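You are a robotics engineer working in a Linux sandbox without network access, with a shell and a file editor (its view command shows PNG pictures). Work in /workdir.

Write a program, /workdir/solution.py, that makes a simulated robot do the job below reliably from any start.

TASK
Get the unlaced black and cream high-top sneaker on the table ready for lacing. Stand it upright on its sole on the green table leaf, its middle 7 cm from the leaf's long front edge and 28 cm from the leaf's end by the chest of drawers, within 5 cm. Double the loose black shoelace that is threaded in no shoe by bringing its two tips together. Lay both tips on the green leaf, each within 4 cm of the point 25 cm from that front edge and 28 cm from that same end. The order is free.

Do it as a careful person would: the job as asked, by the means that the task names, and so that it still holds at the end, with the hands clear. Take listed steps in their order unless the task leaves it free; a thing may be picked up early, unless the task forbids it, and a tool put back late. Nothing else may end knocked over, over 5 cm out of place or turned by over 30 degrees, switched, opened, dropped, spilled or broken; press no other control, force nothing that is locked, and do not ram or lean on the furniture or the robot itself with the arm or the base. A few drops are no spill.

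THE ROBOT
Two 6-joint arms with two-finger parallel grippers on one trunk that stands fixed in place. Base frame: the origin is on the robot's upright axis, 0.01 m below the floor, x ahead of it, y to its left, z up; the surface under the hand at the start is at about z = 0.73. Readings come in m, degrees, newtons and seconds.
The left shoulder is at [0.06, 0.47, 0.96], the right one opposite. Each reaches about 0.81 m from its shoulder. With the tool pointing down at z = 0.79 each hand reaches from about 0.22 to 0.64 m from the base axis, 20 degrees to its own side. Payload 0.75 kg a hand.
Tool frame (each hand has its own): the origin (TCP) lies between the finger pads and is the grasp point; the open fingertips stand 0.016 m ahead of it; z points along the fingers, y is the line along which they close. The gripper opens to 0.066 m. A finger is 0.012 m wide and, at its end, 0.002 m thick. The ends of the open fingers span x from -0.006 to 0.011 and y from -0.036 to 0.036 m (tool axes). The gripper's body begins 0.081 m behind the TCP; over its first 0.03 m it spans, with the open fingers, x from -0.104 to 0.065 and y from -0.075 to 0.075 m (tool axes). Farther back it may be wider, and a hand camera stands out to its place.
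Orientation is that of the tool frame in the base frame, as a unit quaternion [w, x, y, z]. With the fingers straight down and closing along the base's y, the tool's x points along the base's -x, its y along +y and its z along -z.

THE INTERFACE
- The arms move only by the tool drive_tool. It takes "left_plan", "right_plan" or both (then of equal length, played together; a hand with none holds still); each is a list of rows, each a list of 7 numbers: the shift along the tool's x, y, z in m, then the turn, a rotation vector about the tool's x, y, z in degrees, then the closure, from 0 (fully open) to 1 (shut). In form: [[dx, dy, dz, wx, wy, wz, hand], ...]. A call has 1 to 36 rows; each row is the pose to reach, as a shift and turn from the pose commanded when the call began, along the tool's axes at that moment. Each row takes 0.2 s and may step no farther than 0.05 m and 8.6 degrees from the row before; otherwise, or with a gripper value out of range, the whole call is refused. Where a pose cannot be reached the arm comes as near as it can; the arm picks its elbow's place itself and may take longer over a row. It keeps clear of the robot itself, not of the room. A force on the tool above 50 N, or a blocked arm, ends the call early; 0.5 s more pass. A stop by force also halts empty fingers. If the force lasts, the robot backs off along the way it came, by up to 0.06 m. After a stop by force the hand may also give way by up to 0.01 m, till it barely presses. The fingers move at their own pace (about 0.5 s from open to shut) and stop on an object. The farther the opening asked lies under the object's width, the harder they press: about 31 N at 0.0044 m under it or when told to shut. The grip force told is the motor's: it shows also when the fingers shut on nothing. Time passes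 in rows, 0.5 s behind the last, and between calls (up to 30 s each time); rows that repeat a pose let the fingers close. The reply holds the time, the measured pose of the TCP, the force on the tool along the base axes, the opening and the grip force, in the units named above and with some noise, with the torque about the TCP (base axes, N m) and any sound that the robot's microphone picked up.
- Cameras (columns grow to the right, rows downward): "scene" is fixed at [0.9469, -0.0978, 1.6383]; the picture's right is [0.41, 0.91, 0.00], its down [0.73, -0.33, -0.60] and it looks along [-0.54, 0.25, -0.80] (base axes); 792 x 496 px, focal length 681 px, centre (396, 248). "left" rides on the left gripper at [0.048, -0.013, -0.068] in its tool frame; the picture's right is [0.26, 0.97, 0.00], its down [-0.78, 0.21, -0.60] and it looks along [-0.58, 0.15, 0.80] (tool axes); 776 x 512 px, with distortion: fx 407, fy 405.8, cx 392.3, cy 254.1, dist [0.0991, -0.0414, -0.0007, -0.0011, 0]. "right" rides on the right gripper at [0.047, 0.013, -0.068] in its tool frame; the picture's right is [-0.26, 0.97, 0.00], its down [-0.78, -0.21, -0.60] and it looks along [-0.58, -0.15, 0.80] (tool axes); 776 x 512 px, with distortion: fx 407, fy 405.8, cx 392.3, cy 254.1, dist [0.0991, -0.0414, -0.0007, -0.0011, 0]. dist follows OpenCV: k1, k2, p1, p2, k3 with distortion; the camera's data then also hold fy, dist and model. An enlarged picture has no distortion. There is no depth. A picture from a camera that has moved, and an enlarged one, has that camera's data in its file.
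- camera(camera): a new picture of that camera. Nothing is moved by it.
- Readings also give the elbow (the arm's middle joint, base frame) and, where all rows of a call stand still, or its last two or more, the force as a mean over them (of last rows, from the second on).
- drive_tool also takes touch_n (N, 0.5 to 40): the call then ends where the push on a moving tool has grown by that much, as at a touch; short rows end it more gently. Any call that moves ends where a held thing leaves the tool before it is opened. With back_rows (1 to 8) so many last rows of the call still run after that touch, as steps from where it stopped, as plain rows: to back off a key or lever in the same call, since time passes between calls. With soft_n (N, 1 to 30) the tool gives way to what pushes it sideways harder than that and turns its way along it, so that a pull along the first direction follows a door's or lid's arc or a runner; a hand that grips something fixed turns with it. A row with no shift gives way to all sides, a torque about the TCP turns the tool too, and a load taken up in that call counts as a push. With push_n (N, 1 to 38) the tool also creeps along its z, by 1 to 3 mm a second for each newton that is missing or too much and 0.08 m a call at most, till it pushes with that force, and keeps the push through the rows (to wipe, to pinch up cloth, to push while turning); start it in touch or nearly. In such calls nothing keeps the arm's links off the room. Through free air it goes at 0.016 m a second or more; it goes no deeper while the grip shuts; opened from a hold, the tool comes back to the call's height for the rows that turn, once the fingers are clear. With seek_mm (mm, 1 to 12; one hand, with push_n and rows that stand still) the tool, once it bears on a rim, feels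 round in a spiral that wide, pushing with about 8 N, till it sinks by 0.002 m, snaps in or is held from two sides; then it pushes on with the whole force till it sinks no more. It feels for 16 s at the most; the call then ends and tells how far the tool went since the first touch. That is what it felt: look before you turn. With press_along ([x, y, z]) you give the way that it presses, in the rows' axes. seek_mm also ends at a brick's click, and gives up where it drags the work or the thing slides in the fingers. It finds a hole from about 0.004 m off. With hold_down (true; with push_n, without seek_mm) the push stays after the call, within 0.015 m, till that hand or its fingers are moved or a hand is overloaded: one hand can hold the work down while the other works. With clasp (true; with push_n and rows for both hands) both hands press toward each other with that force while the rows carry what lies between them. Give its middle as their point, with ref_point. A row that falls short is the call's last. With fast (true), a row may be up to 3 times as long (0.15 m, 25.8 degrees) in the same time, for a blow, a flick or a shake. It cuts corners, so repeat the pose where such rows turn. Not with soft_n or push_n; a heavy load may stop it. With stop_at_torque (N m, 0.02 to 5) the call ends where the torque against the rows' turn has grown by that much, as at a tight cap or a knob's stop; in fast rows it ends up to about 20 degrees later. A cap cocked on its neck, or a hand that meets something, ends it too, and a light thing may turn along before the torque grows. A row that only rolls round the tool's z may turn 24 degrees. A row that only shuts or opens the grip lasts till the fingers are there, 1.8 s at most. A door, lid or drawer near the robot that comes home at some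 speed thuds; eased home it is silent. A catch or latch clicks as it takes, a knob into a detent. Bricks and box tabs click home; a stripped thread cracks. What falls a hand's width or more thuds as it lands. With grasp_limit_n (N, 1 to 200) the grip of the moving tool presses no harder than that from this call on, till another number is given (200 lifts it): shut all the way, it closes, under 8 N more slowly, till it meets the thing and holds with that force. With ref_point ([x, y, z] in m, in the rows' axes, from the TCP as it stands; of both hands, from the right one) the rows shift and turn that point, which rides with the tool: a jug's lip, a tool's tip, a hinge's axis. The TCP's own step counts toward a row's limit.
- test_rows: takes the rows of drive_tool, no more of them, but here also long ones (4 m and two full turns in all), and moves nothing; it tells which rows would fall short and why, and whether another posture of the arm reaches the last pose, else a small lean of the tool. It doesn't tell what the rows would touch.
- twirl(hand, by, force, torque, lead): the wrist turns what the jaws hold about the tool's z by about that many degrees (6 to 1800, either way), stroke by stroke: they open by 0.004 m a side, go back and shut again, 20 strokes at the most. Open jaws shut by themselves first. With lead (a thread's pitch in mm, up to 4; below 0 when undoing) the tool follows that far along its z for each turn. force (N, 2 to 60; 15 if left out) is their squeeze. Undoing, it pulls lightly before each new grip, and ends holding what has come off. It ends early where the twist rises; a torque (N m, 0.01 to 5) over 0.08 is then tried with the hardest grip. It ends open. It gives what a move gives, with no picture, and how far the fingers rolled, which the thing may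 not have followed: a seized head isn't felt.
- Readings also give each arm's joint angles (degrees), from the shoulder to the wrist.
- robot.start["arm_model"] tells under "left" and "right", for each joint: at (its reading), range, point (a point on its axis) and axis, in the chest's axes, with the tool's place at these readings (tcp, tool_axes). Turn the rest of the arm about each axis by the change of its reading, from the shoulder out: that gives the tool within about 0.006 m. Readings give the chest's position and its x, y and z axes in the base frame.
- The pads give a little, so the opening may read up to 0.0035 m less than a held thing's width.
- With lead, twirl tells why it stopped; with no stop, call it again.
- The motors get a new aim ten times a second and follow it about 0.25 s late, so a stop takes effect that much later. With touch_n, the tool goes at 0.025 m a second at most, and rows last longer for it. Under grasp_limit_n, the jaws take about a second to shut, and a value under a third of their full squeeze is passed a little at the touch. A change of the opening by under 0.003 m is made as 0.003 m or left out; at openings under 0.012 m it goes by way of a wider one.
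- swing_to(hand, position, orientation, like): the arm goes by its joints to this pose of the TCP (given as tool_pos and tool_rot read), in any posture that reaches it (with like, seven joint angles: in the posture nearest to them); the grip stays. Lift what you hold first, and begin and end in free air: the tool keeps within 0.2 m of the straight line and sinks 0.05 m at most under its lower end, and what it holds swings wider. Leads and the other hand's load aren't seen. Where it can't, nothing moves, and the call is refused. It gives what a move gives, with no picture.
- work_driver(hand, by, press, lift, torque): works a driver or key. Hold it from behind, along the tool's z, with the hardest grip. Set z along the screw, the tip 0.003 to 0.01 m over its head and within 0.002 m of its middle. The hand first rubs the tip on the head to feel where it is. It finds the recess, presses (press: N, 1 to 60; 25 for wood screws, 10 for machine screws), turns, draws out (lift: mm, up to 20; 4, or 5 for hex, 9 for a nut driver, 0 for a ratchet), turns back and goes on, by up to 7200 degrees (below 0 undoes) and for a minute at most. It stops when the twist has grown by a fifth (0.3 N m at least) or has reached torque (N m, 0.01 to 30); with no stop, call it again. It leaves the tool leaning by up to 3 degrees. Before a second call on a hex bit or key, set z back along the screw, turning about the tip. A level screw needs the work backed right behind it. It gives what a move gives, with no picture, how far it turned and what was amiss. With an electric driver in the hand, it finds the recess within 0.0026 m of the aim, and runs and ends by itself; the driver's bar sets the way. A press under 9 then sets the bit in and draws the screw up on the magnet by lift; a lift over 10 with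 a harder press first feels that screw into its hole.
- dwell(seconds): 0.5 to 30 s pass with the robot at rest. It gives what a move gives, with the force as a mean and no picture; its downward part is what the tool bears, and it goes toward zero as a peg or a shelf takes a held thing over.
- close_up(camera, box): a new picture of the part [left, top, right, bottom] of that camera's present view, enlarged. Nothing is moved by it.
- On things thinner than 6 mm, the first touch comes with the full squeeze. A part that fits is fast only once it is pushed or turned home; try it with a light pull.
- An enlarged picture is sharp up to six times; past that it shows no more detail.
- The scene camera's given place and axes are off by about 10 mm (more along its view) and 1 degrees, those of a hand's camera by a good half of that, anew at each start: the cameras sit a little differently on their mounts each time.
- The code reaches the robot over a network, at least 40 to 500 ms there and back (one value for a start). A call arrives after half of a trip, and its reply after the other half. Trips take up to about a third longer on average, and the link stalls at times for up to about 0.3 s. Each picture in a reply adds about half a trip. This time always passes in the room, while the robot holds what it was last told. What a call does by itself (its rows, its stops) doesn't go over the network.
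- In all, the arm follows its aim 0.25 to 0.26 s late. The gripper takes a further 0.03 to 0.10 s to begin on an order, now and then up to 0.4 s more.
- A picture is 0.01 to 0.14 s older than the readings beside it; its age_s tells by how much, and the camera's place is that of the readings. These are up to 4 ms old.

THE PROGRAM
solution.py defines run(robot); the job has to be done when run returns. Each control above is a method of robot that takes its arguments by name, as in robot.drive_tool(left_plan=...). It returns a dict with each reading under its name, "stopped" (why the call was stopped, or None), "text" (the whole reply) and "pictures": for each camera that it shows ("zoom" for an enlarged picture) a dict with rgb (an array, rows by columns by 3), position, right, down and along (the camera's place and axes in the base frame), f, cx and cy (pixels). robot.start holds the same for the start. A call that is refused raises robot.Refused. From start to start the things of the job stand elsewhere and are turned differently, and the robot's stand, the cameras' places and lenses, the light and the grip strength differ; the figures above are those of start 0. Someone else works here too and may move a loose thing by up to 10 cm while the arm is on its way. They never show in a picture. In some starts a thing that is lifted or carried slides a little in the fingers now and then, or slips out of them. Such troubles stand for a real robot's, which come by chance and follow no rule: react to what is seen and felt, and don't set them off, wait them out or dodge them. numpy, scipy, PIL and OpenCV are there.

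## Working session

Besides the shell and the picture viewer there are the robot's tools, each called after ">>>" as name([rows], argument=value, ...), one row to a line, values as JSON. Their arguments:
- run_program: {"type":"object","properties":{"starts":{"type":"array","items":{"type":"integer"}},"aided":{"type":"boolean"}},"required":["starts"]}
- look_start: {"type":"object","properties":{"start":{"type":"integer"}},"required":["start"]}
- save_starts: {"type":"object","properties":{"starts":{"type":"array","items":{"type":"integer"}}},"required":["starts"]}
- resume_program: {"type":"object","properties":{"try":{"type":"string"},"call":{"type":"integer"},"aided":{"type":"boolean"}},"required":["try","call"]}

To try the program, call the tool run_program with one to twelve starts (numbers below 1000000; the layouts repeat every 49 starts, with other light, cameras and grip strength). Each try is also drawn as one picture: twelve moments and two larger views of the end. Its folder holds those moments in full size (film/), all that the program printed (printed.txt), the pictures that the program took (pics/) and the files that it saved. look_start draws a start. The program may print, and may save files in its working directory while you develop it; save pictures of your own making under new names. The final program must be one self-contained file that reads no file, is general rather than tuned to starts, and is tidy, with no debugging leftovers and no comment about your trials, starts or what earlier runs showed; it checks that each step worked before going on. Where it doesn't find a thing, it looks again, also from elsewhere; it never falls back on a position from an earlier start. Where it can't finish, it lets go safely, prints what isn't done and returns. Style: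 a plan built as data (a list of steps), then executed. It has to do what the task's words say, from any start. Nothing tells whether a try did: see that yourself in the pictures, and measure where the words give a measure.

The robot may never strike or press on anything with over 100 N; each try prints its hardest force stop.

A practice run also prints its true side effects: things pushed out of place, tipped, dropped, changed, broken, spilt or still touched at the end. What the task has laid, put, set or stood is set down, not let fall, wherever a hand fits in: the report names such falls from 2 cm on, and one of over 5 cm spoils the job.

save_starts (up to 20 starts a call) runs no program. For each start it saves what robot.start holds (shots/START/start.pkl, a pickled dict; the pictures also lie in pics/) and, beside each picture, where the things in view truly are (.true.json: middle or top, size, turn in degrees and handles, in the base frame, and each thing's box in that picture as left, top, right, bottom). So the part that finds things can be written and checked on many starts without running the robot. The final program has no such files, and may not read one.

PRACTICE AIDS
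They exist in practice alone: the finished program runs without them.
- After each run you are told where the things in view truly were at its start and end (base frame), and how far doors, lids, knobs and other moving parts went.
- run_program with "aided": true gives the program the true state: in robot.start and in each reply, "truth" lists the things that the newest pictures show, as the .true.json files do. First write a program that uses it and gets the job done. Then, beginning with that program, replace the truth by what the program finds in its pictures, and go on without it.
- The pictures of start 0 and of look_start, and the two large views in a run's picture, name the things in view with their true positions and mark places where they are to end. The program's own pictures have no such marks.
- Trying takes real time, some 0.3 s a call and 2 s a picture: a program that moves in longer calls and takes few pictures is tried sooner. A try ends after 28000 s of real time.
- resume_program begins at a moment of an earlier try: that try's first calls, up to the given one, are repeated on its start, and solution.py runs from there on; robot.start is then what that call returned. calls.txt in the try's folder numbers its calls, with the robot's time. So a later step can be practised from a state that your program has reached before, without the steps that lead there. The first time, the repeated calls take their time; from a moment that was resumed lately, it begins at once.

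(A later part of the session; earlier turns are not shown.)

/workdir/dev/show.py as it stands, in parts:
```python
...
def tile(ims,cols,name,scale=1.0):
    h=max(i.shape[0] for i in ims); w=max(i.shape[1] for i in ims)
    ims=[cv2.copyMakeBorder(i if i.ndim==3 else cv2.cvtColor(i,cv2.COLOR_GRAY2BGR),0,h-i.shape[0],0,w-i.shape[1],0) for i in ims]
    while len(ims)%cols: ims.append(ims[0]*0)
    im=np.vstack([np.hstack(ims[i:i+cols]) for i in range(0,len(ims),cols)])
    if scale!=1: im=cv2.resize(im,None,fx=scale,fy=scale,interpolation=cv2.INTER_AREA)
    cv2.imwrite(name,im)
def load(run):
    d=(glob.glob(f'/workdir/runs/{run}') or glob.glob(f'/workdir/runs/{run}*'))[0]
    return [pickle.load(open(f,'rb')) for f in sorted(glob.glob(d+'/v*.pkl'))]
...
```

View /workdir/dev/out/a.png

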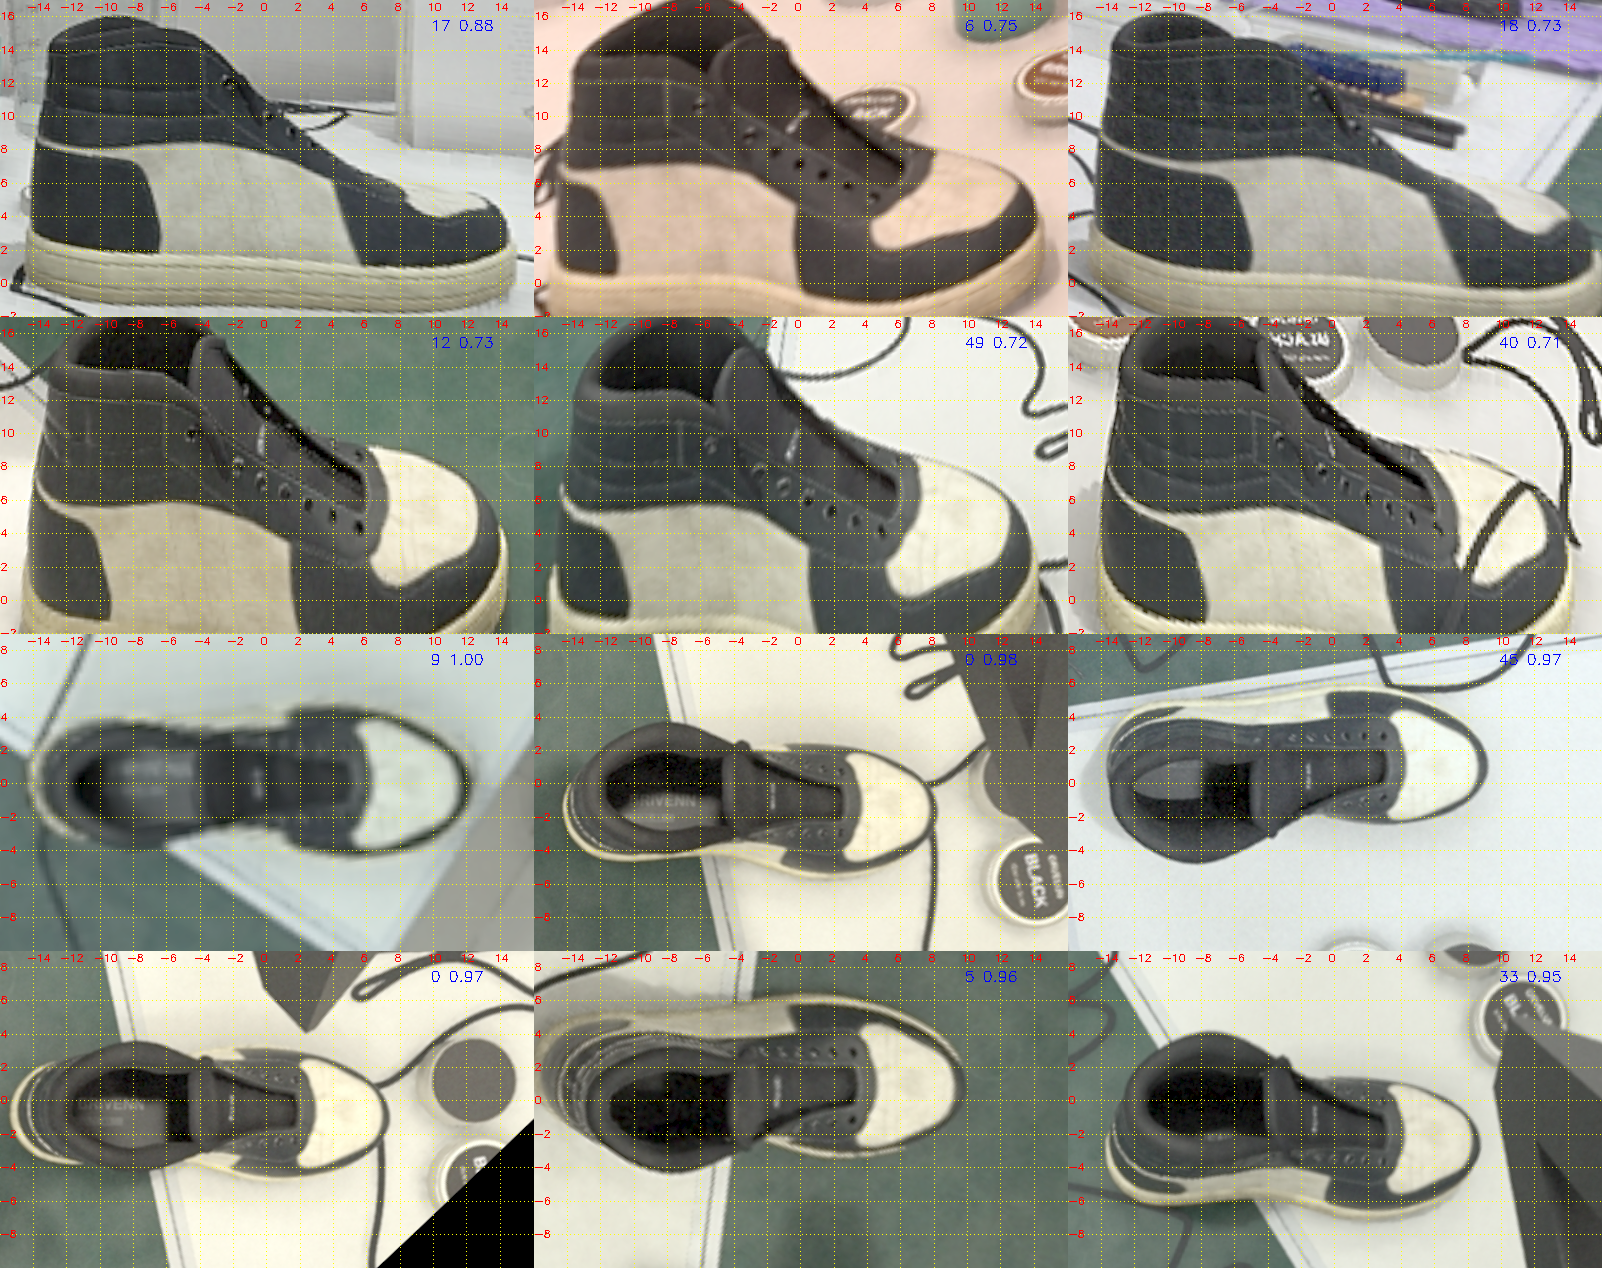

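```bash
cd /workdir; ls; ls dev; wc -l dev/*.py; cat solution.py
```

```text
dev
pics
runs
shots
solution.py
start0
__pycache__
atlas.py
carve.py
fingerfit.py
kin.py
out
rig.py
sheet.py
show.py
stats.py
t2.py
t3.py
t4.py
t_reg.py
truth.py
vis.py
   58 dev/atlas.py
   40 dev/carve.py
   33 dev/fingerfit.py
   32 dev/kin.py
   40 dev/rig.py
   14 dev/sheet.py
   18 dev/show.py
   22 dev/stats.py
   18 dev/t2.py
   15 dev/t3.py
   23 dev/t4.py
   39 dev/t_reg.py
   26 dev/truth.py
  136 dev/vis.py
  514 total
import sys; sys.path.insert(0,'/workdir/dev')
from rig import *
def run(robot):
    g=Rig(robot)
    for h in ('left','right'):
        p,R=g.cmd[h]; g.move(h,[p[0],p[1],1.08])
    def go(h,p,yaw,tilt,az,swing=False):
        s=1 if h=='right' else -1
        (g.swing if swing else g.move)(h,(p[0],s*p[1],p[2]),tool(s*yaw,tilt,s*az))
    park=((0.33,-0.36,1.15),-135,35,25)
    for h in ('left','right'): go(h,*park,swing=True)
    for h in ('right','left'):
        for pose in (((0.36,-0.13,1.17),-115,38,45),((0.42,-0.08,1.17),-115,52,45)):
            go(h,*pose); g.snap(h)
        go(h,*park)
    g.snap('scene')
```

```bash
cd /workdir/dev; cat kin.py rig.py vis.py atlas.py
```

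```text
import numpy as np
from scipy.spatial.transform import Rotation as Rot
SH={'left':np.array([0.06,0.47,0.96]),'right':np.array([0.06,-0.47,0.96])}
UP,OFF,FORE,HAND=0.3059,np.degrees(np.arctan2(0.06,0.3)),0.3,0.2
def Rz(a): return Rot.from_euler('z',a,degrees=True).as_matrix()
def Ry(a): return Rot.from_euler('y',a,degrees=True).as_matrix()
def Rx(a): return Rot.from_euler('x',a,degrees=True).as_matrix()
DOWN=np.diag([-1.,1,-1])
def ik(hand,p,R):
    """joint angles (right-arm sign convention) and the wrist's distance"""
    w=p-HAND*R[:,2]-SH[hand]
    d=np.linalg.norm(w)
    j1=np.degrees(np.arctan2(w[1],w[0])); r=np.hypot(w[0],w[1])
    dd=min(d,UP+FORE-1e-6)
    a=np.degrees(np.arccos((UP**2+dd**2-FORE**2)/(2*UP*dd)))
    b=np.degrees(np.arccos((FORE**2+dd**2-UP**2)/(2*FORE*dd)))
    e=np.degrees(np.arctan2(w[2],r))
    j2=90-(e+a)-OFF; pitch=b-e; j4=pitch+90-j2
    F=Rz(j1)@Ry(pitch)@Ry(90)   # z along forearm
    M=F.T@R
    j5,j6,j7=Rot.from_matrix(M).as_euler('ZYZ',degrees=True)
    return np.array([j1,j2,j4,j5,j6,j7]),d
def tool(yaw,tilt=0,az=0):
    ax=Rz(az)@np.array([0,-1.,0])
    return Rot.from_rotvec(ax*np.radians(tilt)).as_matrix()@Rz(yaw)@DOWN
if __name__=='__main__':
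    np.set_printoptions(precision=1,suppress=True)
    q=lambda q:Rot.from_quat([q[1],q[2],q[3],q[0]]).as_matrix()
    print(ik('left',np.array([0.3697, 0.2464, 0.9468]),q([-0.005, 0.001, 1.0, 0.004])),[35.8, 8.3, 0.0, 101.5, 0.0, 70.9, 35.7])
    print(ik('right',np.array([0.2886, -0.031, 1.0424]),q([-0.003, 0.0, 1.0, -0.006])),[62.5, 30.2, 0.0, 49.6, 0.0, 101.0, 62.4])
    for p,yaw,tilt,az in [((0.3,-0.2,1.15),0,0,0),((0.25,-0.2,1.2),0,0,0),((0.4,-0.15,1.15),-110,35,45),((0.4,-0.15,1.15),-110,55,45),((0.45,0.0,0.75),50,30,50),((0.45,0.0,0.75),50,40,50),((0.55,0.0,0.86),50,45,45)]:
        print(p,yaw,tilt,ik('right',np.array(p),tool(yaw,tilt,az)))
import numpy as np, pickle, os
from scipy.spatial.transform import Rotation as Rot
from kin import *
def quat(R):
    q=Rot.from_matrix(R).as_quat(); return [float(q[3]),float(q[0]),float(q[1]),float(q[2])]
def mat(q): return Rot.from_quat([q[1],q[2],q[3],q[0]]).as_matrix()
def like(hand,p,R):
    j,_=ik(hand,p,R); s=-1 if hand=='left' else 1
    return [float(x) for x in (s*j[0],j[1],0,j[2],s*j[3],j[4],s*j[5])]
class Rig:
    def __init__(s,robot):
        s.r=robot; s.last=dict(robot.start); s.cmd={}; s.grip={}; s.n=0
        for h in ('left','right'):
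            s.cmd[h]=s.pose(h); s.grip[h]=0.0 if s.last[h+'_opening']>0.06 else 1.0
    def pose(s,h): return np.array(s.last[h+'_tool_pos']),mat(s.last[h+'_tool_rot'])
    def note(s,r): s.last.update(r); return r
    def swing(s,h,p,R):
        p=np.array(p,float)
        r=s.note(s.r.swing_to(hand=h,position=p.tolist(),orientation=quat(R),like=like(h,p,R)))
        s.cmd[h]=(p,R); return r
    def move(s,h,p=None,R=None,grip=None,step=0.035,turn=7,hold=0,**kw):
        p0,R0=s.cmd[h]; p=p0 if p is None else np.array(p,float); R=R0 if R is None else R
        if grip is not None: s.grip[h]=grip
        d=R0.T@(p-p0); w=Rot.from_matrix(R0.T@R).as_rotvec(degrees=True)
        n=max(1,int(np.ceil(max(np.linalg.norm(d)/step,np.linalg.norm(w)/turn))))
        n=min(n,36-hold)
        rows=[[*map(float,d*k/n),*map(float,w*k/n),float(s.grip[h])] for k in list(range(1,n+1))+[n]*hold]
        r=s.note(s.r.drive_tool(**{h+'_plan':rows},**kw))
        if r['stopped']:
            q=s.pose(h)[0]; t=np.clip((q-p0)@(p-p0)/max((p-p0)@(p-p0),1e-9),0,1)
            s.cmd[h]=(p0+t*(p-p0),R0@Rot.from_rotvec(w*t,degrees=True).as_matrix())
        else: s.cmd[h]=(p,R)
        return r
    def snap(s,cam,tag='',box=None):
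        r=s.r.camera(camera=cam) if box is None else s.r.close_up(camera=cam,box=box)
        pic=list(r['pictures'].values())[0]
        s.truth=r.get('truth')
        rec={'cam':cam,'tag':tag,'pic':pic,'truth':r.get('truth'),'read':{k:v for k,v in s.last.items() if k.startswith(('left_','right_'))}}
        pickle.dump(rec,open(f'v{s.n:02d}_{cam}.pkl','wb')); s.n+=1
        return pic
import numpy as np, cv2
from scipy.optimize import least_squares, minimize
from scipy.spatial.transform import Rotation as Rot
GREEN_FRONT, GREEN_BACK, GREEN_END = 0.006, 0.294, 0.001
def frame(R,p):
    T=np.eye(4); T[:3,:3]=R; T[:3,3]=p; return T
def apply(T,P): return np.asarray(P)@T[:3,:3].T+T[:3,3]
inv=np.linalg.inv
def turn(v): return Rot.from_rotvec(v).as_matrix()
def planar(x,y,yaw,z=0): return frame(turn([0,0,yaw]),[x,y,z])
def sample(im,q,outside=0):
    q=np.asarray(q,np.float32); flat=q.reshape(-1,2); n=len(flat); w=1024
    pad=np.vstack([flat,np.zeros((-n%w,2),np.float32)]).reshape(-1,w,2)
    out=cv2.remap(im,pad,None,cv2.INTER_LINEAR,borderValue=(outside,)*4)
    return out.reshape(-1,*im.shape[2:])[:n].reshape(q.shape[:-1]+im.shape[2:])
def blur(im,s): return cv2.GaussianBlur(im,(0,0),s)
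def cam_pose(pic):
    R=np.array([pic['right'],pic['down'],pic['along']],float).T
    return frame(Rot.from_matrix(R).as_matrix(),pic['position'])
class Lens:
    def __init__(s,pic):
        s.f=np.array([pic['f'],pic.get('fy',pic['f'])]); s.c=np.array([pic['cx'],pic['cy']])
        s.dist=np.array(pic.get('dist',np.zeros(5)),float); s.shape=pic['rgb'].shape[:2]
    def pixel(s,P):
        z=np.maximum(P[...,2],1e-3); x,y=P[...,0]/z,P[...,1]/z
        k1,k2,p1,p2,k3=s.dist; r=np.minimum(x*x+y*y,1.5); k=1+r*(k1+r*(k2+r*k3))
        return np.stack([x*k+2*p1*x*y+p2*(r+2*x*x),y*k+2*p2*x*y+p1*(r+2*y*y)],-1)*s.f+s.c
    def ray(s,q):
        K=np.array([[s.f[0],0,s.c[0]],[0,s.f[1],s.c[1]],[0,0,1]])
        if len(q)==0: return np.zeros((0,3))
        xy=cv2.undistortPoints(np.asarray(q,float).reshape(-1,1,2),K,s.dist).reshape(-1,2)
        return np.c_[xy,np.ones(len(xy))]
FM=np.array([0.0086,0.0329,-0.0012,0.0328,0.2508,0.2922,-0.2719,0.051])
def finger_outline(opening,m=None,n=12):
    m=FM if m is None else m
    A=np.array([m[0],m[1],0.016]);B=np.array([m[2],m[3],0.016])
    t=np.linspace(0,0.045,n)[:,None]
    P=np.vstack([A+t[::-1]*[m[4],m[5],-1],B+t*[m[6],m[7],-1]])
    P[:,1]+=opening/2-0.033
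    return np.array([P*[1,-1,1],P])
def finger_mask(lens,mount,opening,margin=0):
    mask=np.zeros(lens.shape,np.uint8)
    for side,P in zip((-1,1),finger_outline(opening)):
        q=lens.pixel(apply(inv(mount),P))
        ends=[q[-1]+(q[-1]-q[-2])/np.linalg.norm(q[-1]-q[-2])*600,[lens.c[0]+side*1500,1500],q[0]+(q[0]-q[1])/np.linalg.norm(q[0]-q[1])*600]
        cv2.fillPoly(mask,[np.vstack([q,ends]).round().astype(np.int32)],1)
    if margin: mask=cv2.dilate(mask,cv2.getStructuringElement(cv2.MORPH_ELLIPSE,(2*margin+1,)*2))
    return mask>0
class View:
    def __init__(s,pic,mount,opening=0.066):
        s.pic=pic; s.lens=Lens(pic); s.read=cam_pose(pic); s.opening=opening; s.pose=None
        s.rgb=rgb=blur(pic['rgb'].astype(np.float32),0.7)
        fingers=finger_mask(s.lens,mount,opening)
        s.lum=rgb.mean(2); log=np.log(rgb+4)
        neutral=np.median((log-log[...,:1])[fingers],axis=0)
        chroma=log[...,1]-log[...,0]-neutral[1]
        s.yellow=log[...,0]-log[...,2]+neutral[2]
        leaf=(blur(chroma,2)>0.12)&~fingers&(s.lum<110)
        s.level=np.median(s.lum[leaf]) if leaf.sum()>500 else 50.
        s.cref=np.median(chroma[leaf]) if leaf.sum()>500 else 0.28
        s.green=(chroma/s.cref).astype(np.float32)
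        s.bright=np.clip((s.lum/s.level-1.2)/1.2,0,1).astype(np.float32)
        s.free=~finger_mask(s.lens,mount,opening,6)
    def pixel(s,P): return s.lens.pixel(apply(inv(s.pose),P))
def fit_mount(views,mount,m=None):
    lens=views[0].lens
    out=np.mean([np.maximum(np.clip(v.green,0,1),v.bright) for v in views],0)
    def score(d,im,gap):
        P=finger_outline(0.066,m)
        q=lens.pixel((P-mount[:3,3]-np.asarray(d)[...,None,None,:])@mount[:3,:3])
        mid=(q[...,1:,:]+q[...,:-1,:])/2; t=q[...,1:,:]-q[...,:-1,:]; t/=np.linalg.norm(t,axis=-1,keepdims=True)
        n=np.stack([t[...,1],-t[...,0]],-1)*np.array([1,-1])[:,None,None]
        r=sample(im,mid+gap*n,np.nan)-sample(im,mid-gap*n,np.nan)
        w=np.ones(r.shape[-1]); w[len(w)//2]=4
        return (np.nan_to_num(np.minimum(r,0.5))*w).sum((-1,-2))
    g=np.linspace(-0.016,0.016,25); D=np.stack(np.meshgrid(g,g,g),-1).reshape(-1,3)
    d=D[np.argmax(score(D,blur(out,3),6))]
    for sig,gap in ((2.5,4),(1.2,2)):
        im=blur(out,sig)
        f=minimize(lambda x:-score(x,im,gap),d,method='Nelder-Mead',options=dict(initial_simplex=d+np.vstack([np.zeros(3),np.eye(3)*0.0007]),xatol=2e-5,fatol=1e-3)); d=f.x
    return d,-f.fun
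def leaf_edges(v):
    lum=v.lum/v.level
    e=cv2.Canny(np.clip(np.sqrt(lum)*100,0,255).astype(np.uint8),30,60,L2gradient=True)>0
    y,x=np.nonzero(e&v.free); q=np.c_[x,y].astype(np.float32)
    sm=blur(lum,1.5); n=np.c_[cv2.Sobel(sm,-1,1,0)[y,x],cv2.Sobel(sm,-1,0,1)[y,x]]
    n/=np.linalg.norm(n,axis=1,keepdims=True)+1e-9
    g=blur(v.green,1.5); dark,light=sample(lum,q-5*n),sample(lum,q+3*n)
    ok=(sample(g,q-5*n)>0.5)&(dark<1.7)&(light>1.8)&(sample(g,q+3*n)<0.5)&(sample(v.yellow.astype(np.float32),q+3*n)<0.12)
    q,n=q[ok],n[ok]; k=max(1,len(q)//500); q,n=q[::k],n[::k]
    t=np.c_[-n[:,1],n[:,0]]
    return q,v.lens.ray(q),v.lens.ray(q+3*t)
def on_plane(T,rays,z=0):
    d=rays@T[:3,:3].T
    return T[:3,3]+d*((z-T[2,3])/np.minimum(d[:,2:],-0.05))
def edge_misfit(T,a,b,cos=0.95):
    """signed distance (m) to the edge that has the same direction; nan for none"""
    P=on_plane(T,a); t=on_plane(T,b)-P; t/=np.linalg.norm(t,axis=1,keepdims=True)
    kind=np.select([t[:,1]>cos,t[:,1]<-cos,t[:,0]<-cos],[0,1,2],-1)
    return P,kind
def dist(P,kind): return np.choose(np.maximum(kind,0),[P[:,0]-GREEN_FRONT,P[:,0]-GREEN_BACK,P[:,1]-GREEN_END])
def rough_leaf(views,z=0.72):
    best=(-1,None)
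    for yaw in np.radians(np.arange(-70,71,2)):
        L=planar(0,0,yaw,z); along,across=[],[]
        for v in views:
            P,kind=edge_misfit(inv(L)@v.read,*v.edges[1:],cos=0.99); d=dist(P,kind)
            across+=list(d[(kind==0)|(kind==1)]); along+=list(d[kind==2])
        bins=np.arange(-1,1,0.005); peak=[]; score=0
        for d in (across,along):
            h=np.convolve(np.histogram(d,bins)[0],np.bartlett(19),'same'); peak.append(bins[h.argmax()]); score+=np.sqrt(h.max())
        if score>best[0]: best=(score,L@planar(*peak,0))
    return best[1]
def register(v,guess,sp=0.01,sr=np.radians(3),reach=7):
    a,b=v.edges[1:]
    def pose(x): return frame(turn(x[:3])@guess[:3,:3],guess[:3,3]+x[3:])
    best=(-1,None)
    g=np.radians(np.arange(-reach,reach+0.1,1.0))
    for rx in g:
        for ry in g:
            x=np.array([rx,ry,0,0,0,0]); P,kind=edge_misfit(pose(x),a,b); rng=np.linalg.norm(P-guess[:3,3],axis=1)
            w=np.exp(-(dist(P,kind)/rng/0.03)**2)
            sc=sum(np.sqrt(w[kind==k].sum()) for k in range(3))-0.5*(rx*rx+ry*ry)/sr**2
            if sc>best[0]: best=(sc,x)
    x=best[1]
    for gate in (0.07,0.03,0.012,0.006):
        P,kind=edge_misfit(pose(x),a,b); rng=np.linalg.norm(P-guess[:3,3],axis=1)
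        ok=(kind>=0)&(np.abs(dist(P,kind))<gate*rng)
        def res(x): 
            r=dist(on_plane(pose(x),a[ok]),kind[ok])/rng[ok]/(gate/3)
            return np.r_[r/(1+r*r)**0.25*0.3*max(1,gate/0.012),x[:3]/sr,x[3:]/sp]
        x=least_squares(res,x,x_scale=0.01).x
    v.pose=pose(x); v.inliers=[int((ok&(kind==k)).sum()) for k in range(3)]
    v.rms=float(np.sqrt(np.mean((dist(on_plane(v.pose,a[ok]),kind[ok])/rng[ok])**2))*407) if ok.any() else 0
    v.ok=ok; v.kind=kind
    return x
from vis import *
import kin
def joint_axes(hand,tool):
    j,_=kin.ik(hand,tool[:3,3],tool[:3,:3]); sh=kin.SH[hand]
    wrist=tool[:3,3]-kin.HAND*tool[:3,2]
    side=kin.Rz(j[0])[:,1]; F=kin.Rz(j[0])@kin.Ry(j[1]+j[2]); fore=F[:,2]
    axes=np.array([[0,0,1.],side,side,fore,(F@kin.Rz(j[3]))[:,1],tool[:3,2]])
    pts=np.array([sh,sh,wrist-kin.FORE*fore,wrist,wrist,wrist])
    return np.c_[axes,np.cross(axes,tool[:3,3]-pts)]
def bent(twists,tool,delta):
    t=delta@twists
    return frame(turn(t[:3])@tool[:3,:3],tool[:3,3]+t[3:])
def jac(f,x,h=1e-5):
    r=f(x); return r,np.array([(f(x+e)-r)/h for e in np.eye(len(x))*h]).T
SIG_J=np.radians([0.4,0.4,0.5,2,1.5,3]); SIG_V=np.r_[np.radians([0.1,0.12,0.15,0.4,0.4,0.6]),[0.001]*3]
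EDGE_POINT=np.array([[GREEN_FRONT,0,0],[GREEN_BACK,0,0],[0,GREEN_END,0]]); EDGE_WAY=np.array([[0,1.,0],[0,1,0],[1,0,0]])
def off_line(T,rays,kind):
    n=np.cross(EDGE_POINT[kind]-T[:3,3],EDGE_WAY[kind])@T[:3,:3]
    return (n*rays).sum(1)/np.linalg.norm(n[:,:2],axis=1)*407
def straight(xy,tol=1.2/407):
    i,j=np.random.default_rng(0).integers(len(xy),size=(2,200))
    t=xy[i]-xy[j]; t/=np.linalg.norm(t,axis=1,keepdims=True)+1e-12; n=np.c_[-t[:,1],t[:,0]]
    near=(np.abs(n@xy.T-(n*xy[i]).sum(1)[:,None])<tol)&(i!=j)[:,None]
    ok=near[near.sum(1).argmax()]; c=xy[ok].mean(0); t=np.linalg.svd(xy[ok]-c,full_matrices=False)[2][0]; sd=((xy[ok]-c)@t).std()
    return ok,np.c_[[c-sd*t,c+sd*t],[1,1]],sd*407
class Atlas:
    def __init__(s,leaf,sz=0.012):
        s.x0=np.r_[leaf[:3,3],np.arctan2(leaf[1,0],leaf[0,0]),np.zeros(12)]; s.x=s.x0.copy()
        s.sig=np.r_[0.03,0.03,sz,0.06,SIG_J,SIG_J]; s.cov=np.diag(s.sig**2); s.mount={}; s.obs=[]
    def leaf(s,x=None):
        x=s.x if x is None else x; return planar(x[0],x[1],x[3],x[2])
    def locator(s,h,tool):
        tw=joint_axes(h,tool); k=4 if h=='left' else 10
        def at(x,n=np.zeros(9)):
            T=inv(s.leaf(x))@bent(tw,tool,x[k:k+6]+n[:6]); T[:3,3]+=n[6:]; return T
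        return at
    def true(s,h,tool): return s.locator(h,tool)(s.x)
    def learn(s,at,misfit):
        Jn=jac(lambda n:misfit(at(s.x,n*SIG_V)),np.zeros(9),1e-3)[1]; C=Jn@Jn.T+np.eye(len(Jn)); W=inv(np.linalg.cholesky(C))
        r,J=jac(lambda x:misfit(at(x)),s.x); s.chi=r@np.linalg.solve(C+J@s.cov@J.T,r)
        s.obs.append(lambda x:W@misfit(at(x)))
        for it in range(3):
            r,J=jac(lambda x:np.concatenate([(x-s.x0)/s.sig]+[o(x) for o in s.obs]),s.x)
            s.cov=inv(J.T@J); s.x=s.x-s.cov@J.T@r
        return lambda: at(s.x,-SIG_V*(Jn.T@np.linalg.solve(C,misfit(at(s.x)))))
    def register(s,v):
        a,b=v.edges[1:]; at=s.locator(v.hand,v.tool); M=s.mount[v.hand]
        v.prior=at(s.x)@M; P,kind=edge_misfit(v.prior,a,b)
        r,J=jac(lambda x:off_line(at(x)@M,a,kind),s.x); sd=np.sqrt(((J@s.cov)*J).sum(1)+16)
        rays,kinds,sig=[],[],[]; v.ok=np.zeros(len(a),bool); v.kind=kind; v.inliers=[0,0,0]
        for k in range(3):
            idx=np.nonzero((kind==k)&(np.abs(r)<3.5*sd))[0]
            if len(idx)<20: continue
            ok,ends,spread=straight(a[idx,:2])
            if ok.sum()>=20 and spread>8: rays+=list(ends); kinds+=[k,k]; sig+=[0.4+3/np.sqrt(ok.sum())]*2; v.ok[idx[ok]]=True; v.inliers[k]=int(ok.sum())
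        rays,kinds,sig=np.array(rays),np.array(kinds),np.array(sig)
        best=s.learn(at,lambda T:off_line(T@M,rays,kinds)/sig) if len(rays) else (lambda:at(s.x))
        v.update=lambda:setattr(v,'pose',best()@M); v.update(); v.chi=s.chi
```

```bash
cd /workdir/dev; cat t_reg.py t3.py t4.py carve.py show.py truth.py; ls ../runs ../runs/007_start0 out
```

```text
import sys; sys.path.insert(0,'/workdir/dev')
from show import *
from vis import *
import vis
from rig import mat
from truth import leaf_frame
np.set_printoptions(precision=1,suppress=True,linewidth=200)
S=[0,1,3,4,6,9,17,20,28,33,40,45]
def nominal(s,h):
    d=pickle.load(open(f'/workdir/shots/{s}/start.pkl','rb'))
    return inv(frame(mat(d[h+'_tool_rot']),d[h+'_tool_pos']))@cam_pose(d['pictures'][h]), d['pictures'][h]
def true_leaf(s):
    o,u,v,L=leaf_frame(s); return planar(o[0],o[1],np.arctan2(v[1],v[0]),L['top'][2])
def prep(s,run=None):
    recs=load(run or f'007_start{s}'); views=[]; mounts={}
    for h in ('right','left'):
        M,p0=nominal(s%49,h)
        vs=[View(r['pic'],M) for r in recs if r['cam']==h]
        d,sc=fit_mount(vs[:2]+[View(p0,M)] if s<49 else vs[:2],M); M2=M.copy(); M2[:3,3]+=d; mounts[h]=(M,M2,d,sc)
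        for r in recs:
            if r['cam']!=h: continue
            v=View(r['pic'],M2); v.hand=h; v.rec=r; v.tool=v.read@inv(M); v.read=v.tool@M2; v.edges=leaf_edges(v); views.append(v)
    return views,mounts
if __name__=='__main__':
    ims=[]; D=[]
    for s in S:
        views,mounts=prep(s); D+=[(h,m[2]) for h,m in mounts.items()]
        L=rough_leaf(views); T=true_leaf(s)
        print(s,'mount',[(m[2]*1000,round(m[3],1)) for m in mounts.values()],'rough',(L-T)[:2,3]*1000,np.degrees(Rot.from_matrix((inv(T)@L)[:3,:3]).as_rotvec())[2].round(1))
        for v in views:
            register(v,inv(L)@v.read,sp=0.03)
            tool=T@v.pose@inv(mounts[v.hand][1])
            print('   ',v.hand[0],v.inliers,round(v.rms,2),'dp',(tool-v.tool)[:3,3]*1000,'dr',Rot.from_matrix(tool[:3,:3]@v.tool[:3,:3].T).as_rotvec(degrees=True),round(v.level),round(v.cref,2))
        for v in views[1::2]:
            im=v.pic['rgb'][:,:,::-1].copy(); im[~v.free]//=2; im[~v.free]+=np.array([40,0,0],np.uint8)
            for q,o,k in zip(v.edges[0].astype(int),v.ok,v.kind): cv2.circle(im,tuple(map(int,q)),2,[(0,255,0),(0,255,255),(255,255,0)][k] if o else (0,0,255),-1)
            ims.append(im)
    tile(ims[:12],4,'/workdir/dev/out/a.png',0.55)
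    for h in ('left','right'): print(h,np.mean([d for k,d in D if k==h],0)*1000,np.std([d for k,d in D if k==h],0)*1000)
from t_reg import *
from atlas import *
import sys
def solve(s,run=None,verbose=False):
    views,mounts=prep(s,run); L=rough_leaf(views[:4] if run is None else views); A=Atlas(L); A.mount={h:m[1] for h,m in mounts.items()}
    for v in views:
        A.register(v)
        if verbose: print('  ',v.hand[0],v.inliers,'innov',(v.pose-v.prior)[:3,3]*1000,Rot.from_matrix(v.pose[:3,:3]@v.prior[:3,:3].T).as_rotvec(degrees=True),round(v.chi,1))
    for v in views: v.update()
    return views,A
if __name__=='__main__':
  for s,run in [(27,'006')]+[(s,None) for s in S]:
    views,A=solve(s,run,run is not None); T=true_leaf(s)
    g=np.array([0.25,0.28,0])
    print(s,'goal err',(apply(A.leaf(),g)-apply(T,g))*1000,np.degrees(A.x[3]-np.arctan2(T[1,0],T[0,0])).round(1),'sd',np.sqrt(np.diag(A.cov))[:3]*1000,'L',np.degrees(A.x[4:10]),'R',np.degrees(A.x[10:]),[round(v.chi) for v in views])
from carve import *
D=dataset()
def rect(v,Sh,P):
    im=sample(v.pic['rgb'],v.pixel(apply(Sh,P)))[:,:,::-1]; return (255*(im/255.)**0.55).astype(np.uint8).copy()
side=[];top=[]
for s,v in D:
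    Sh=true_shoe(s); Sh[2,3]=0; c=apply(inv(Sh),v.pose[:3,3]); d=c-[-0.03,0,0.1]; d/=np.linalg.norm(d)
    q=v.pixel(apply(Sh,[-0.08,0,0.14])).astype(int); vis=0<q[0]<770 and 0<q[1]<490 and v.free[q[1],q[0]]
    if vis:
        side.append((abs(d[1]),s,v,Sh)); d=c-[-0.08,0,0.14]; top.append((d[2]/np.linalg.norm(d),s,v,Sh))
ims=[]; r=0.0006
xs=np.arange(-0.16,0.16,r)
def grid(im,b0,sign):
    for x in np.arange(-0.14,0.15,0.02): i=int((x+0.16)/r); im[::4,i]=(0,255,255); cv2.putText(im,str(int(round(x*100))),(i-6,10),0,0.35,(0,0,255))
    for z in np.arange(-0.08,0.17,0.02):
        j=int((b0-z)/r)
        if 0<j<im.shape[0]: im[j,::4]=(0,255,255); cv2.putText(im,str(int(round(z*100))),(0,j+3),0,0.35,(0,0,255))
    return im
for a,s,v,Sh in sorted(side,key=lambda t:-t[0])[:6]:
    X,Z=np.meshgrid(xs,np.arange(0.17,-0.02,-r)); im=grid(rect(v,Sh,np.stack([X,0*X,Z],-1)),0.17,1); cv2.putText(im,f'{s} {a:.2f}',(430,30),0,0.5,(255,0,0)); ims.append(im)
for a,s,v,Sh in sorted(top,key=lambda t:-t[0])[:6]:
    X,Y=np.meshgrid(xs,np.arange(0.09,-0.1,-r)); im=grid(rect(v,Sh,np.stack([X,Y,0*X+0.138],-1)),0.09,1); cv2.putText(im,f'{s} {a:.2f}',(430,30),0,0.5,(255,0,0)); ims.append(im)
tile(ims,3,'out/a.png')
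from t3 import *
from truth import things
from scipy import ndimage as ndi
def scene_view(p):
    v=View.__new__(View); v.pic=p; v.lens=Lens(p); v.rgb=rgb=blur(p['rgb'].astype(np.float32),0.7); v.lum=rgb.mean(2); log=np.log(rgb+4)
    neutral=np.median((log-log[...,:1])[v.lum>np.percentile(v.lum,90)],axis=0); ch=log[...,1]-log[...,0]-neutral[1]; v.yellow=log[...,0]-log[...,2]+neutral[2]
    leaf=(blur(ch,2)>0.15)&(v.lum<110); v.level=np.median(v.lum[leaf]); v.green=(ch/np.median(ch[leaf])).astype(np.float32); v.bright=np.clip((v.lum/v.level-1.2)/1.2,0,1).astype(np.float32); v.free=v.lum>-1
    v.edges=leaf_edges(v); return v
def true_shoe(s):
    t=[t for t in things(s) if t['name']=='high-top sneaker'][0]
    return inv(true_leaf(s))@planar(t['centre'][0],t['centre'][1],np.radians(t['yaw']),t['foot_top_z'][0])
def dataset():
    out=[]
    for s in S:
        views,A=solve(s)
        for v in views: out.append((s,v))
    for s in range(60):
        p=pickle.load(open(f'/workdir/shots/{s}/start.pkl','rb'))['pictures']['scene'] if s not in S else load(f'007_start{s}')[4]['pic']
        v=scene_view(p); register(v,inv(true_leaf(s))@cam_pose(p),0.008,np.radians(0.8),2); v.hand='scene'
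        if min(v.inliers[1:])>20: out.append((s,v))
    return out
if __name__=='__main__':
    D=dataset(); print(len(D))
    xs,ys,zs=np.arange(-0.16,0.161,0.002),np.arange(-0.07,0.071,0.002),np.arange(0,0.171,0.002)
    G=np.stack(np.meshgrid(xs,ys,zs,indexing='ij'),-1).astype(np.float32); bg=np.zeros(G.shape[:3]); n=bg.copy()
    for s,v in D:
        Sh=true_shoe(s); Sh[2,3]=0
        fg=((blur(v.green,1)<0.55)&(v.bright<0.6))|(v.yellow>0.1)
        fg=ndi.binary_closing(fg,iterations=2); holes=ndi.binary_fill_holes(fg)&~fg; lab,k=ndi.label(holes); sz=np.bincount(lab.ravel()); fg|=holes&(sz[lab]<4000)
        m=np.where(v.free,np.where(fg,1,2),0).astype(np.uint8)
        q=v.pixel(apply(Sh,G)).round().astype(int); ok=(q[...,0]>=0)&(q[...,0]<m.shape[1])&(q[...,1]>=0)&(q[...,1]<m.shape[0])
        r=np.where(ok,m[q[...,1].clip(0,m.shape[0]-1),q[...,0].clip(0,m.shape[1]-1)],0); bg+=r==2; n+=r>0
    f=bg/np.maximum(n,1); np.save('out/carve.npy',f)
    ims=[]
    def pic(a,t):
        im=cv2.applyColorMap(np.clip(255-a*255/0.4,0,255).astype(np.uint8),cv2.COLORMAP_JET); im=cv2.resize(im,None,fx=3,fy=3,interpolation=cv2.INTER_NEAREST); cv2.putText(im,t,(3,15),0,0.5,(255,255,255)); return im
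    for z in (0.004,0.02,0.04,0.06,0.08,0.1,0.12,0.134,0.144): ims.append(pic(f[:,::-1,int(round(z/0.002))].T,f'z={z}'))
    ims.append(pic(f.min(1)[:,::-1].T,'side'))
    for y in (-0.024,0.0): ims.append(pic(f[:,int(round((y+0.07)/0.002)),::-1].T,f'y={y}'))
    tile(ims,3,'out/a.png')
import sys,glob,pickle,cv2,numpy as np
def tile(ims,cols,name,scale=1.0):
    h=max(i.shape[0] for i in ims); w=max(i.shape[1] for i in ims)
    ims=[cv2.copyMakeBorder(i if i.ndim==3 else cv2.cvtColor(i,cv2.COLOR_GRAY2BGR),0,h-i.shape[0],0,w-i.shape[1],0) for i in ims]
    while len(ims)%cols: ims.append(ims[0]*0)
    im=np.vstack([np.hstack(ims[i:i+cols]) for i in range(0,len(ims),cols)])
    if scale!=1: im=cv2.resize(im,None,fx=scale,fy=scale,interpolation=cv2.INTER_AREA)
    cv2.imwrite(name,im)
def load(run):
    d=(glob.glob(f'/workdir/runs/{run}') or glob.glob(f'/workdir/runs/{run}*'))[0]
    return [pickle.load(open(f,'rb')) for f in sorted(glob.glob(d+'/v*.pkl'))]
if __name__=='__main__':
    V=load(sys.argv[1]); cols=int(sys.argv[2]); sc=float(sys.argv[3])
    idx=[int(a) for a in sys.argv[4:]] or range(len(V))
    ims=[]
    for i in idx:
        im=V[i]['pic']['rgb'][:,:,::-1].copy(); cv2.putText(im,f"{i} {V[i]['cam']} {V[i]['tag']}",(5,25),0,0.8,(0,255,255),2); ims.append(im)
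    tile(ims,cols,'/workdir/dev/out/a.png',sc)
import json,pickle,numpy as np,os
def things(s):
    out={}
    for c in ['scene','left','right']:
        p=f'/workdir/shots/{s}/pics/000_{c}.true.json'
        if not os.path.exists(p): continue
        for t in json.load(open(p))['things']:
            key=(t['name'],tuple(t.get('centre',t.get('top',[]))))
            out[key]=t
    return list(out.values())
def leaf_frame(s):
    L=[t for t in things(s) if t['name']=='table front leaf'][0]
    a=np.radians(L['yaw']); u=-np.array([np.cos(a),np.sin(a)]) # along leaf to the left
    if u[1]<0:u=-u
    v=np.array([u[1],-u[0]])
    c=np.array(L['top'][:2]); o=c-u*L['size'][0]/2-v*L['size'][1]/2
    return o,u,v,L
if __name__=='__main__':
  for s in range(60):
    T=things(s)
    try: o,u,v,L=leaf_frame(s)
    except Exception as e: print(s,'noleaf'); continue
    sh=[t for t in T if t['name']=='high-top sneaker'][0]
    tips=[t for t in T if t['name']=='lace tip']
    f=lambda p:np.round([ (np.array(p[:2])-o)@v,(np.array(p[:2])-o)@u],3).tolist()
    print(s,'corner',o.round(3),L['top'][2],L['size'],L['yaw'],'shoe',sh['centre'][:2],f(sh['centre']),sh['size'],sh['yaw'],sh['tilt'],'tips',[(f(t['centre']),t['yaw']) for t in tips])
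../runs:
002_start1
005_start0
006_start27
007_start0
007_start1
007_start17
007_start20
007_start28
007_start3
007_start33
007_start4
007_start40
007_start45
007_start6
007_start9

../runs/007_start0:
calls.txt
film
film.png
pics
printed.txt
solution.py
v00_right.pkl
v01_right.pkl
v02_left.pkl
v03_left.pkl
v04_scene.pkl

out:
a.png
carve.npy
sheet0.png
sheet12.png
sheet24.png
sheet36.png
sheet48.png
```

View /workdir/start0/pics/000_scene.png

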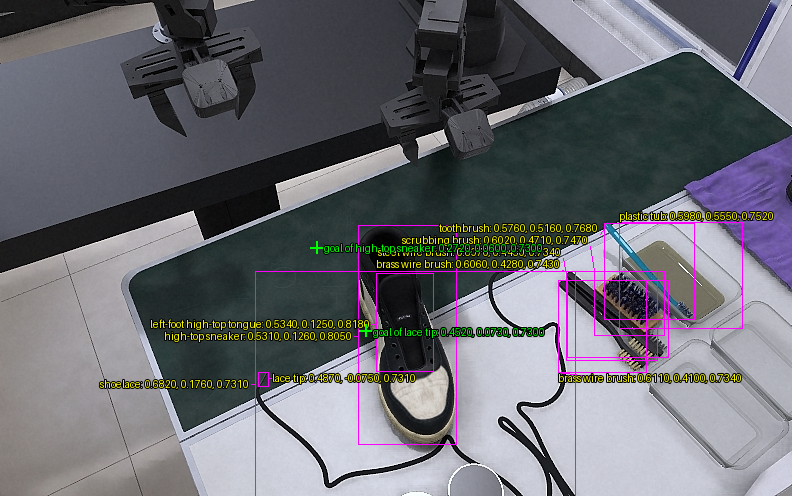

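```bash
cd /workdir; cat > dev/t5.py <<'E'
from show import *
import sys
ims=[]
for s in map(int,sys.argv[1:]):
    V=load(f'007_start{s}')
    for v in V[:4]:
        im=v['pic']['rgb'][:,:,::-1].copy(); cv2.putText(im,f"{s} {v['cam']}",(5,25),0,0.8,(0,255,255),2); ims.append(im)
tile(ims,4,'/workdir/dev/out/a.png',0.62)
E
cd dev; python3 t5.py 0 3 6 28
```

```text
(no output)
```

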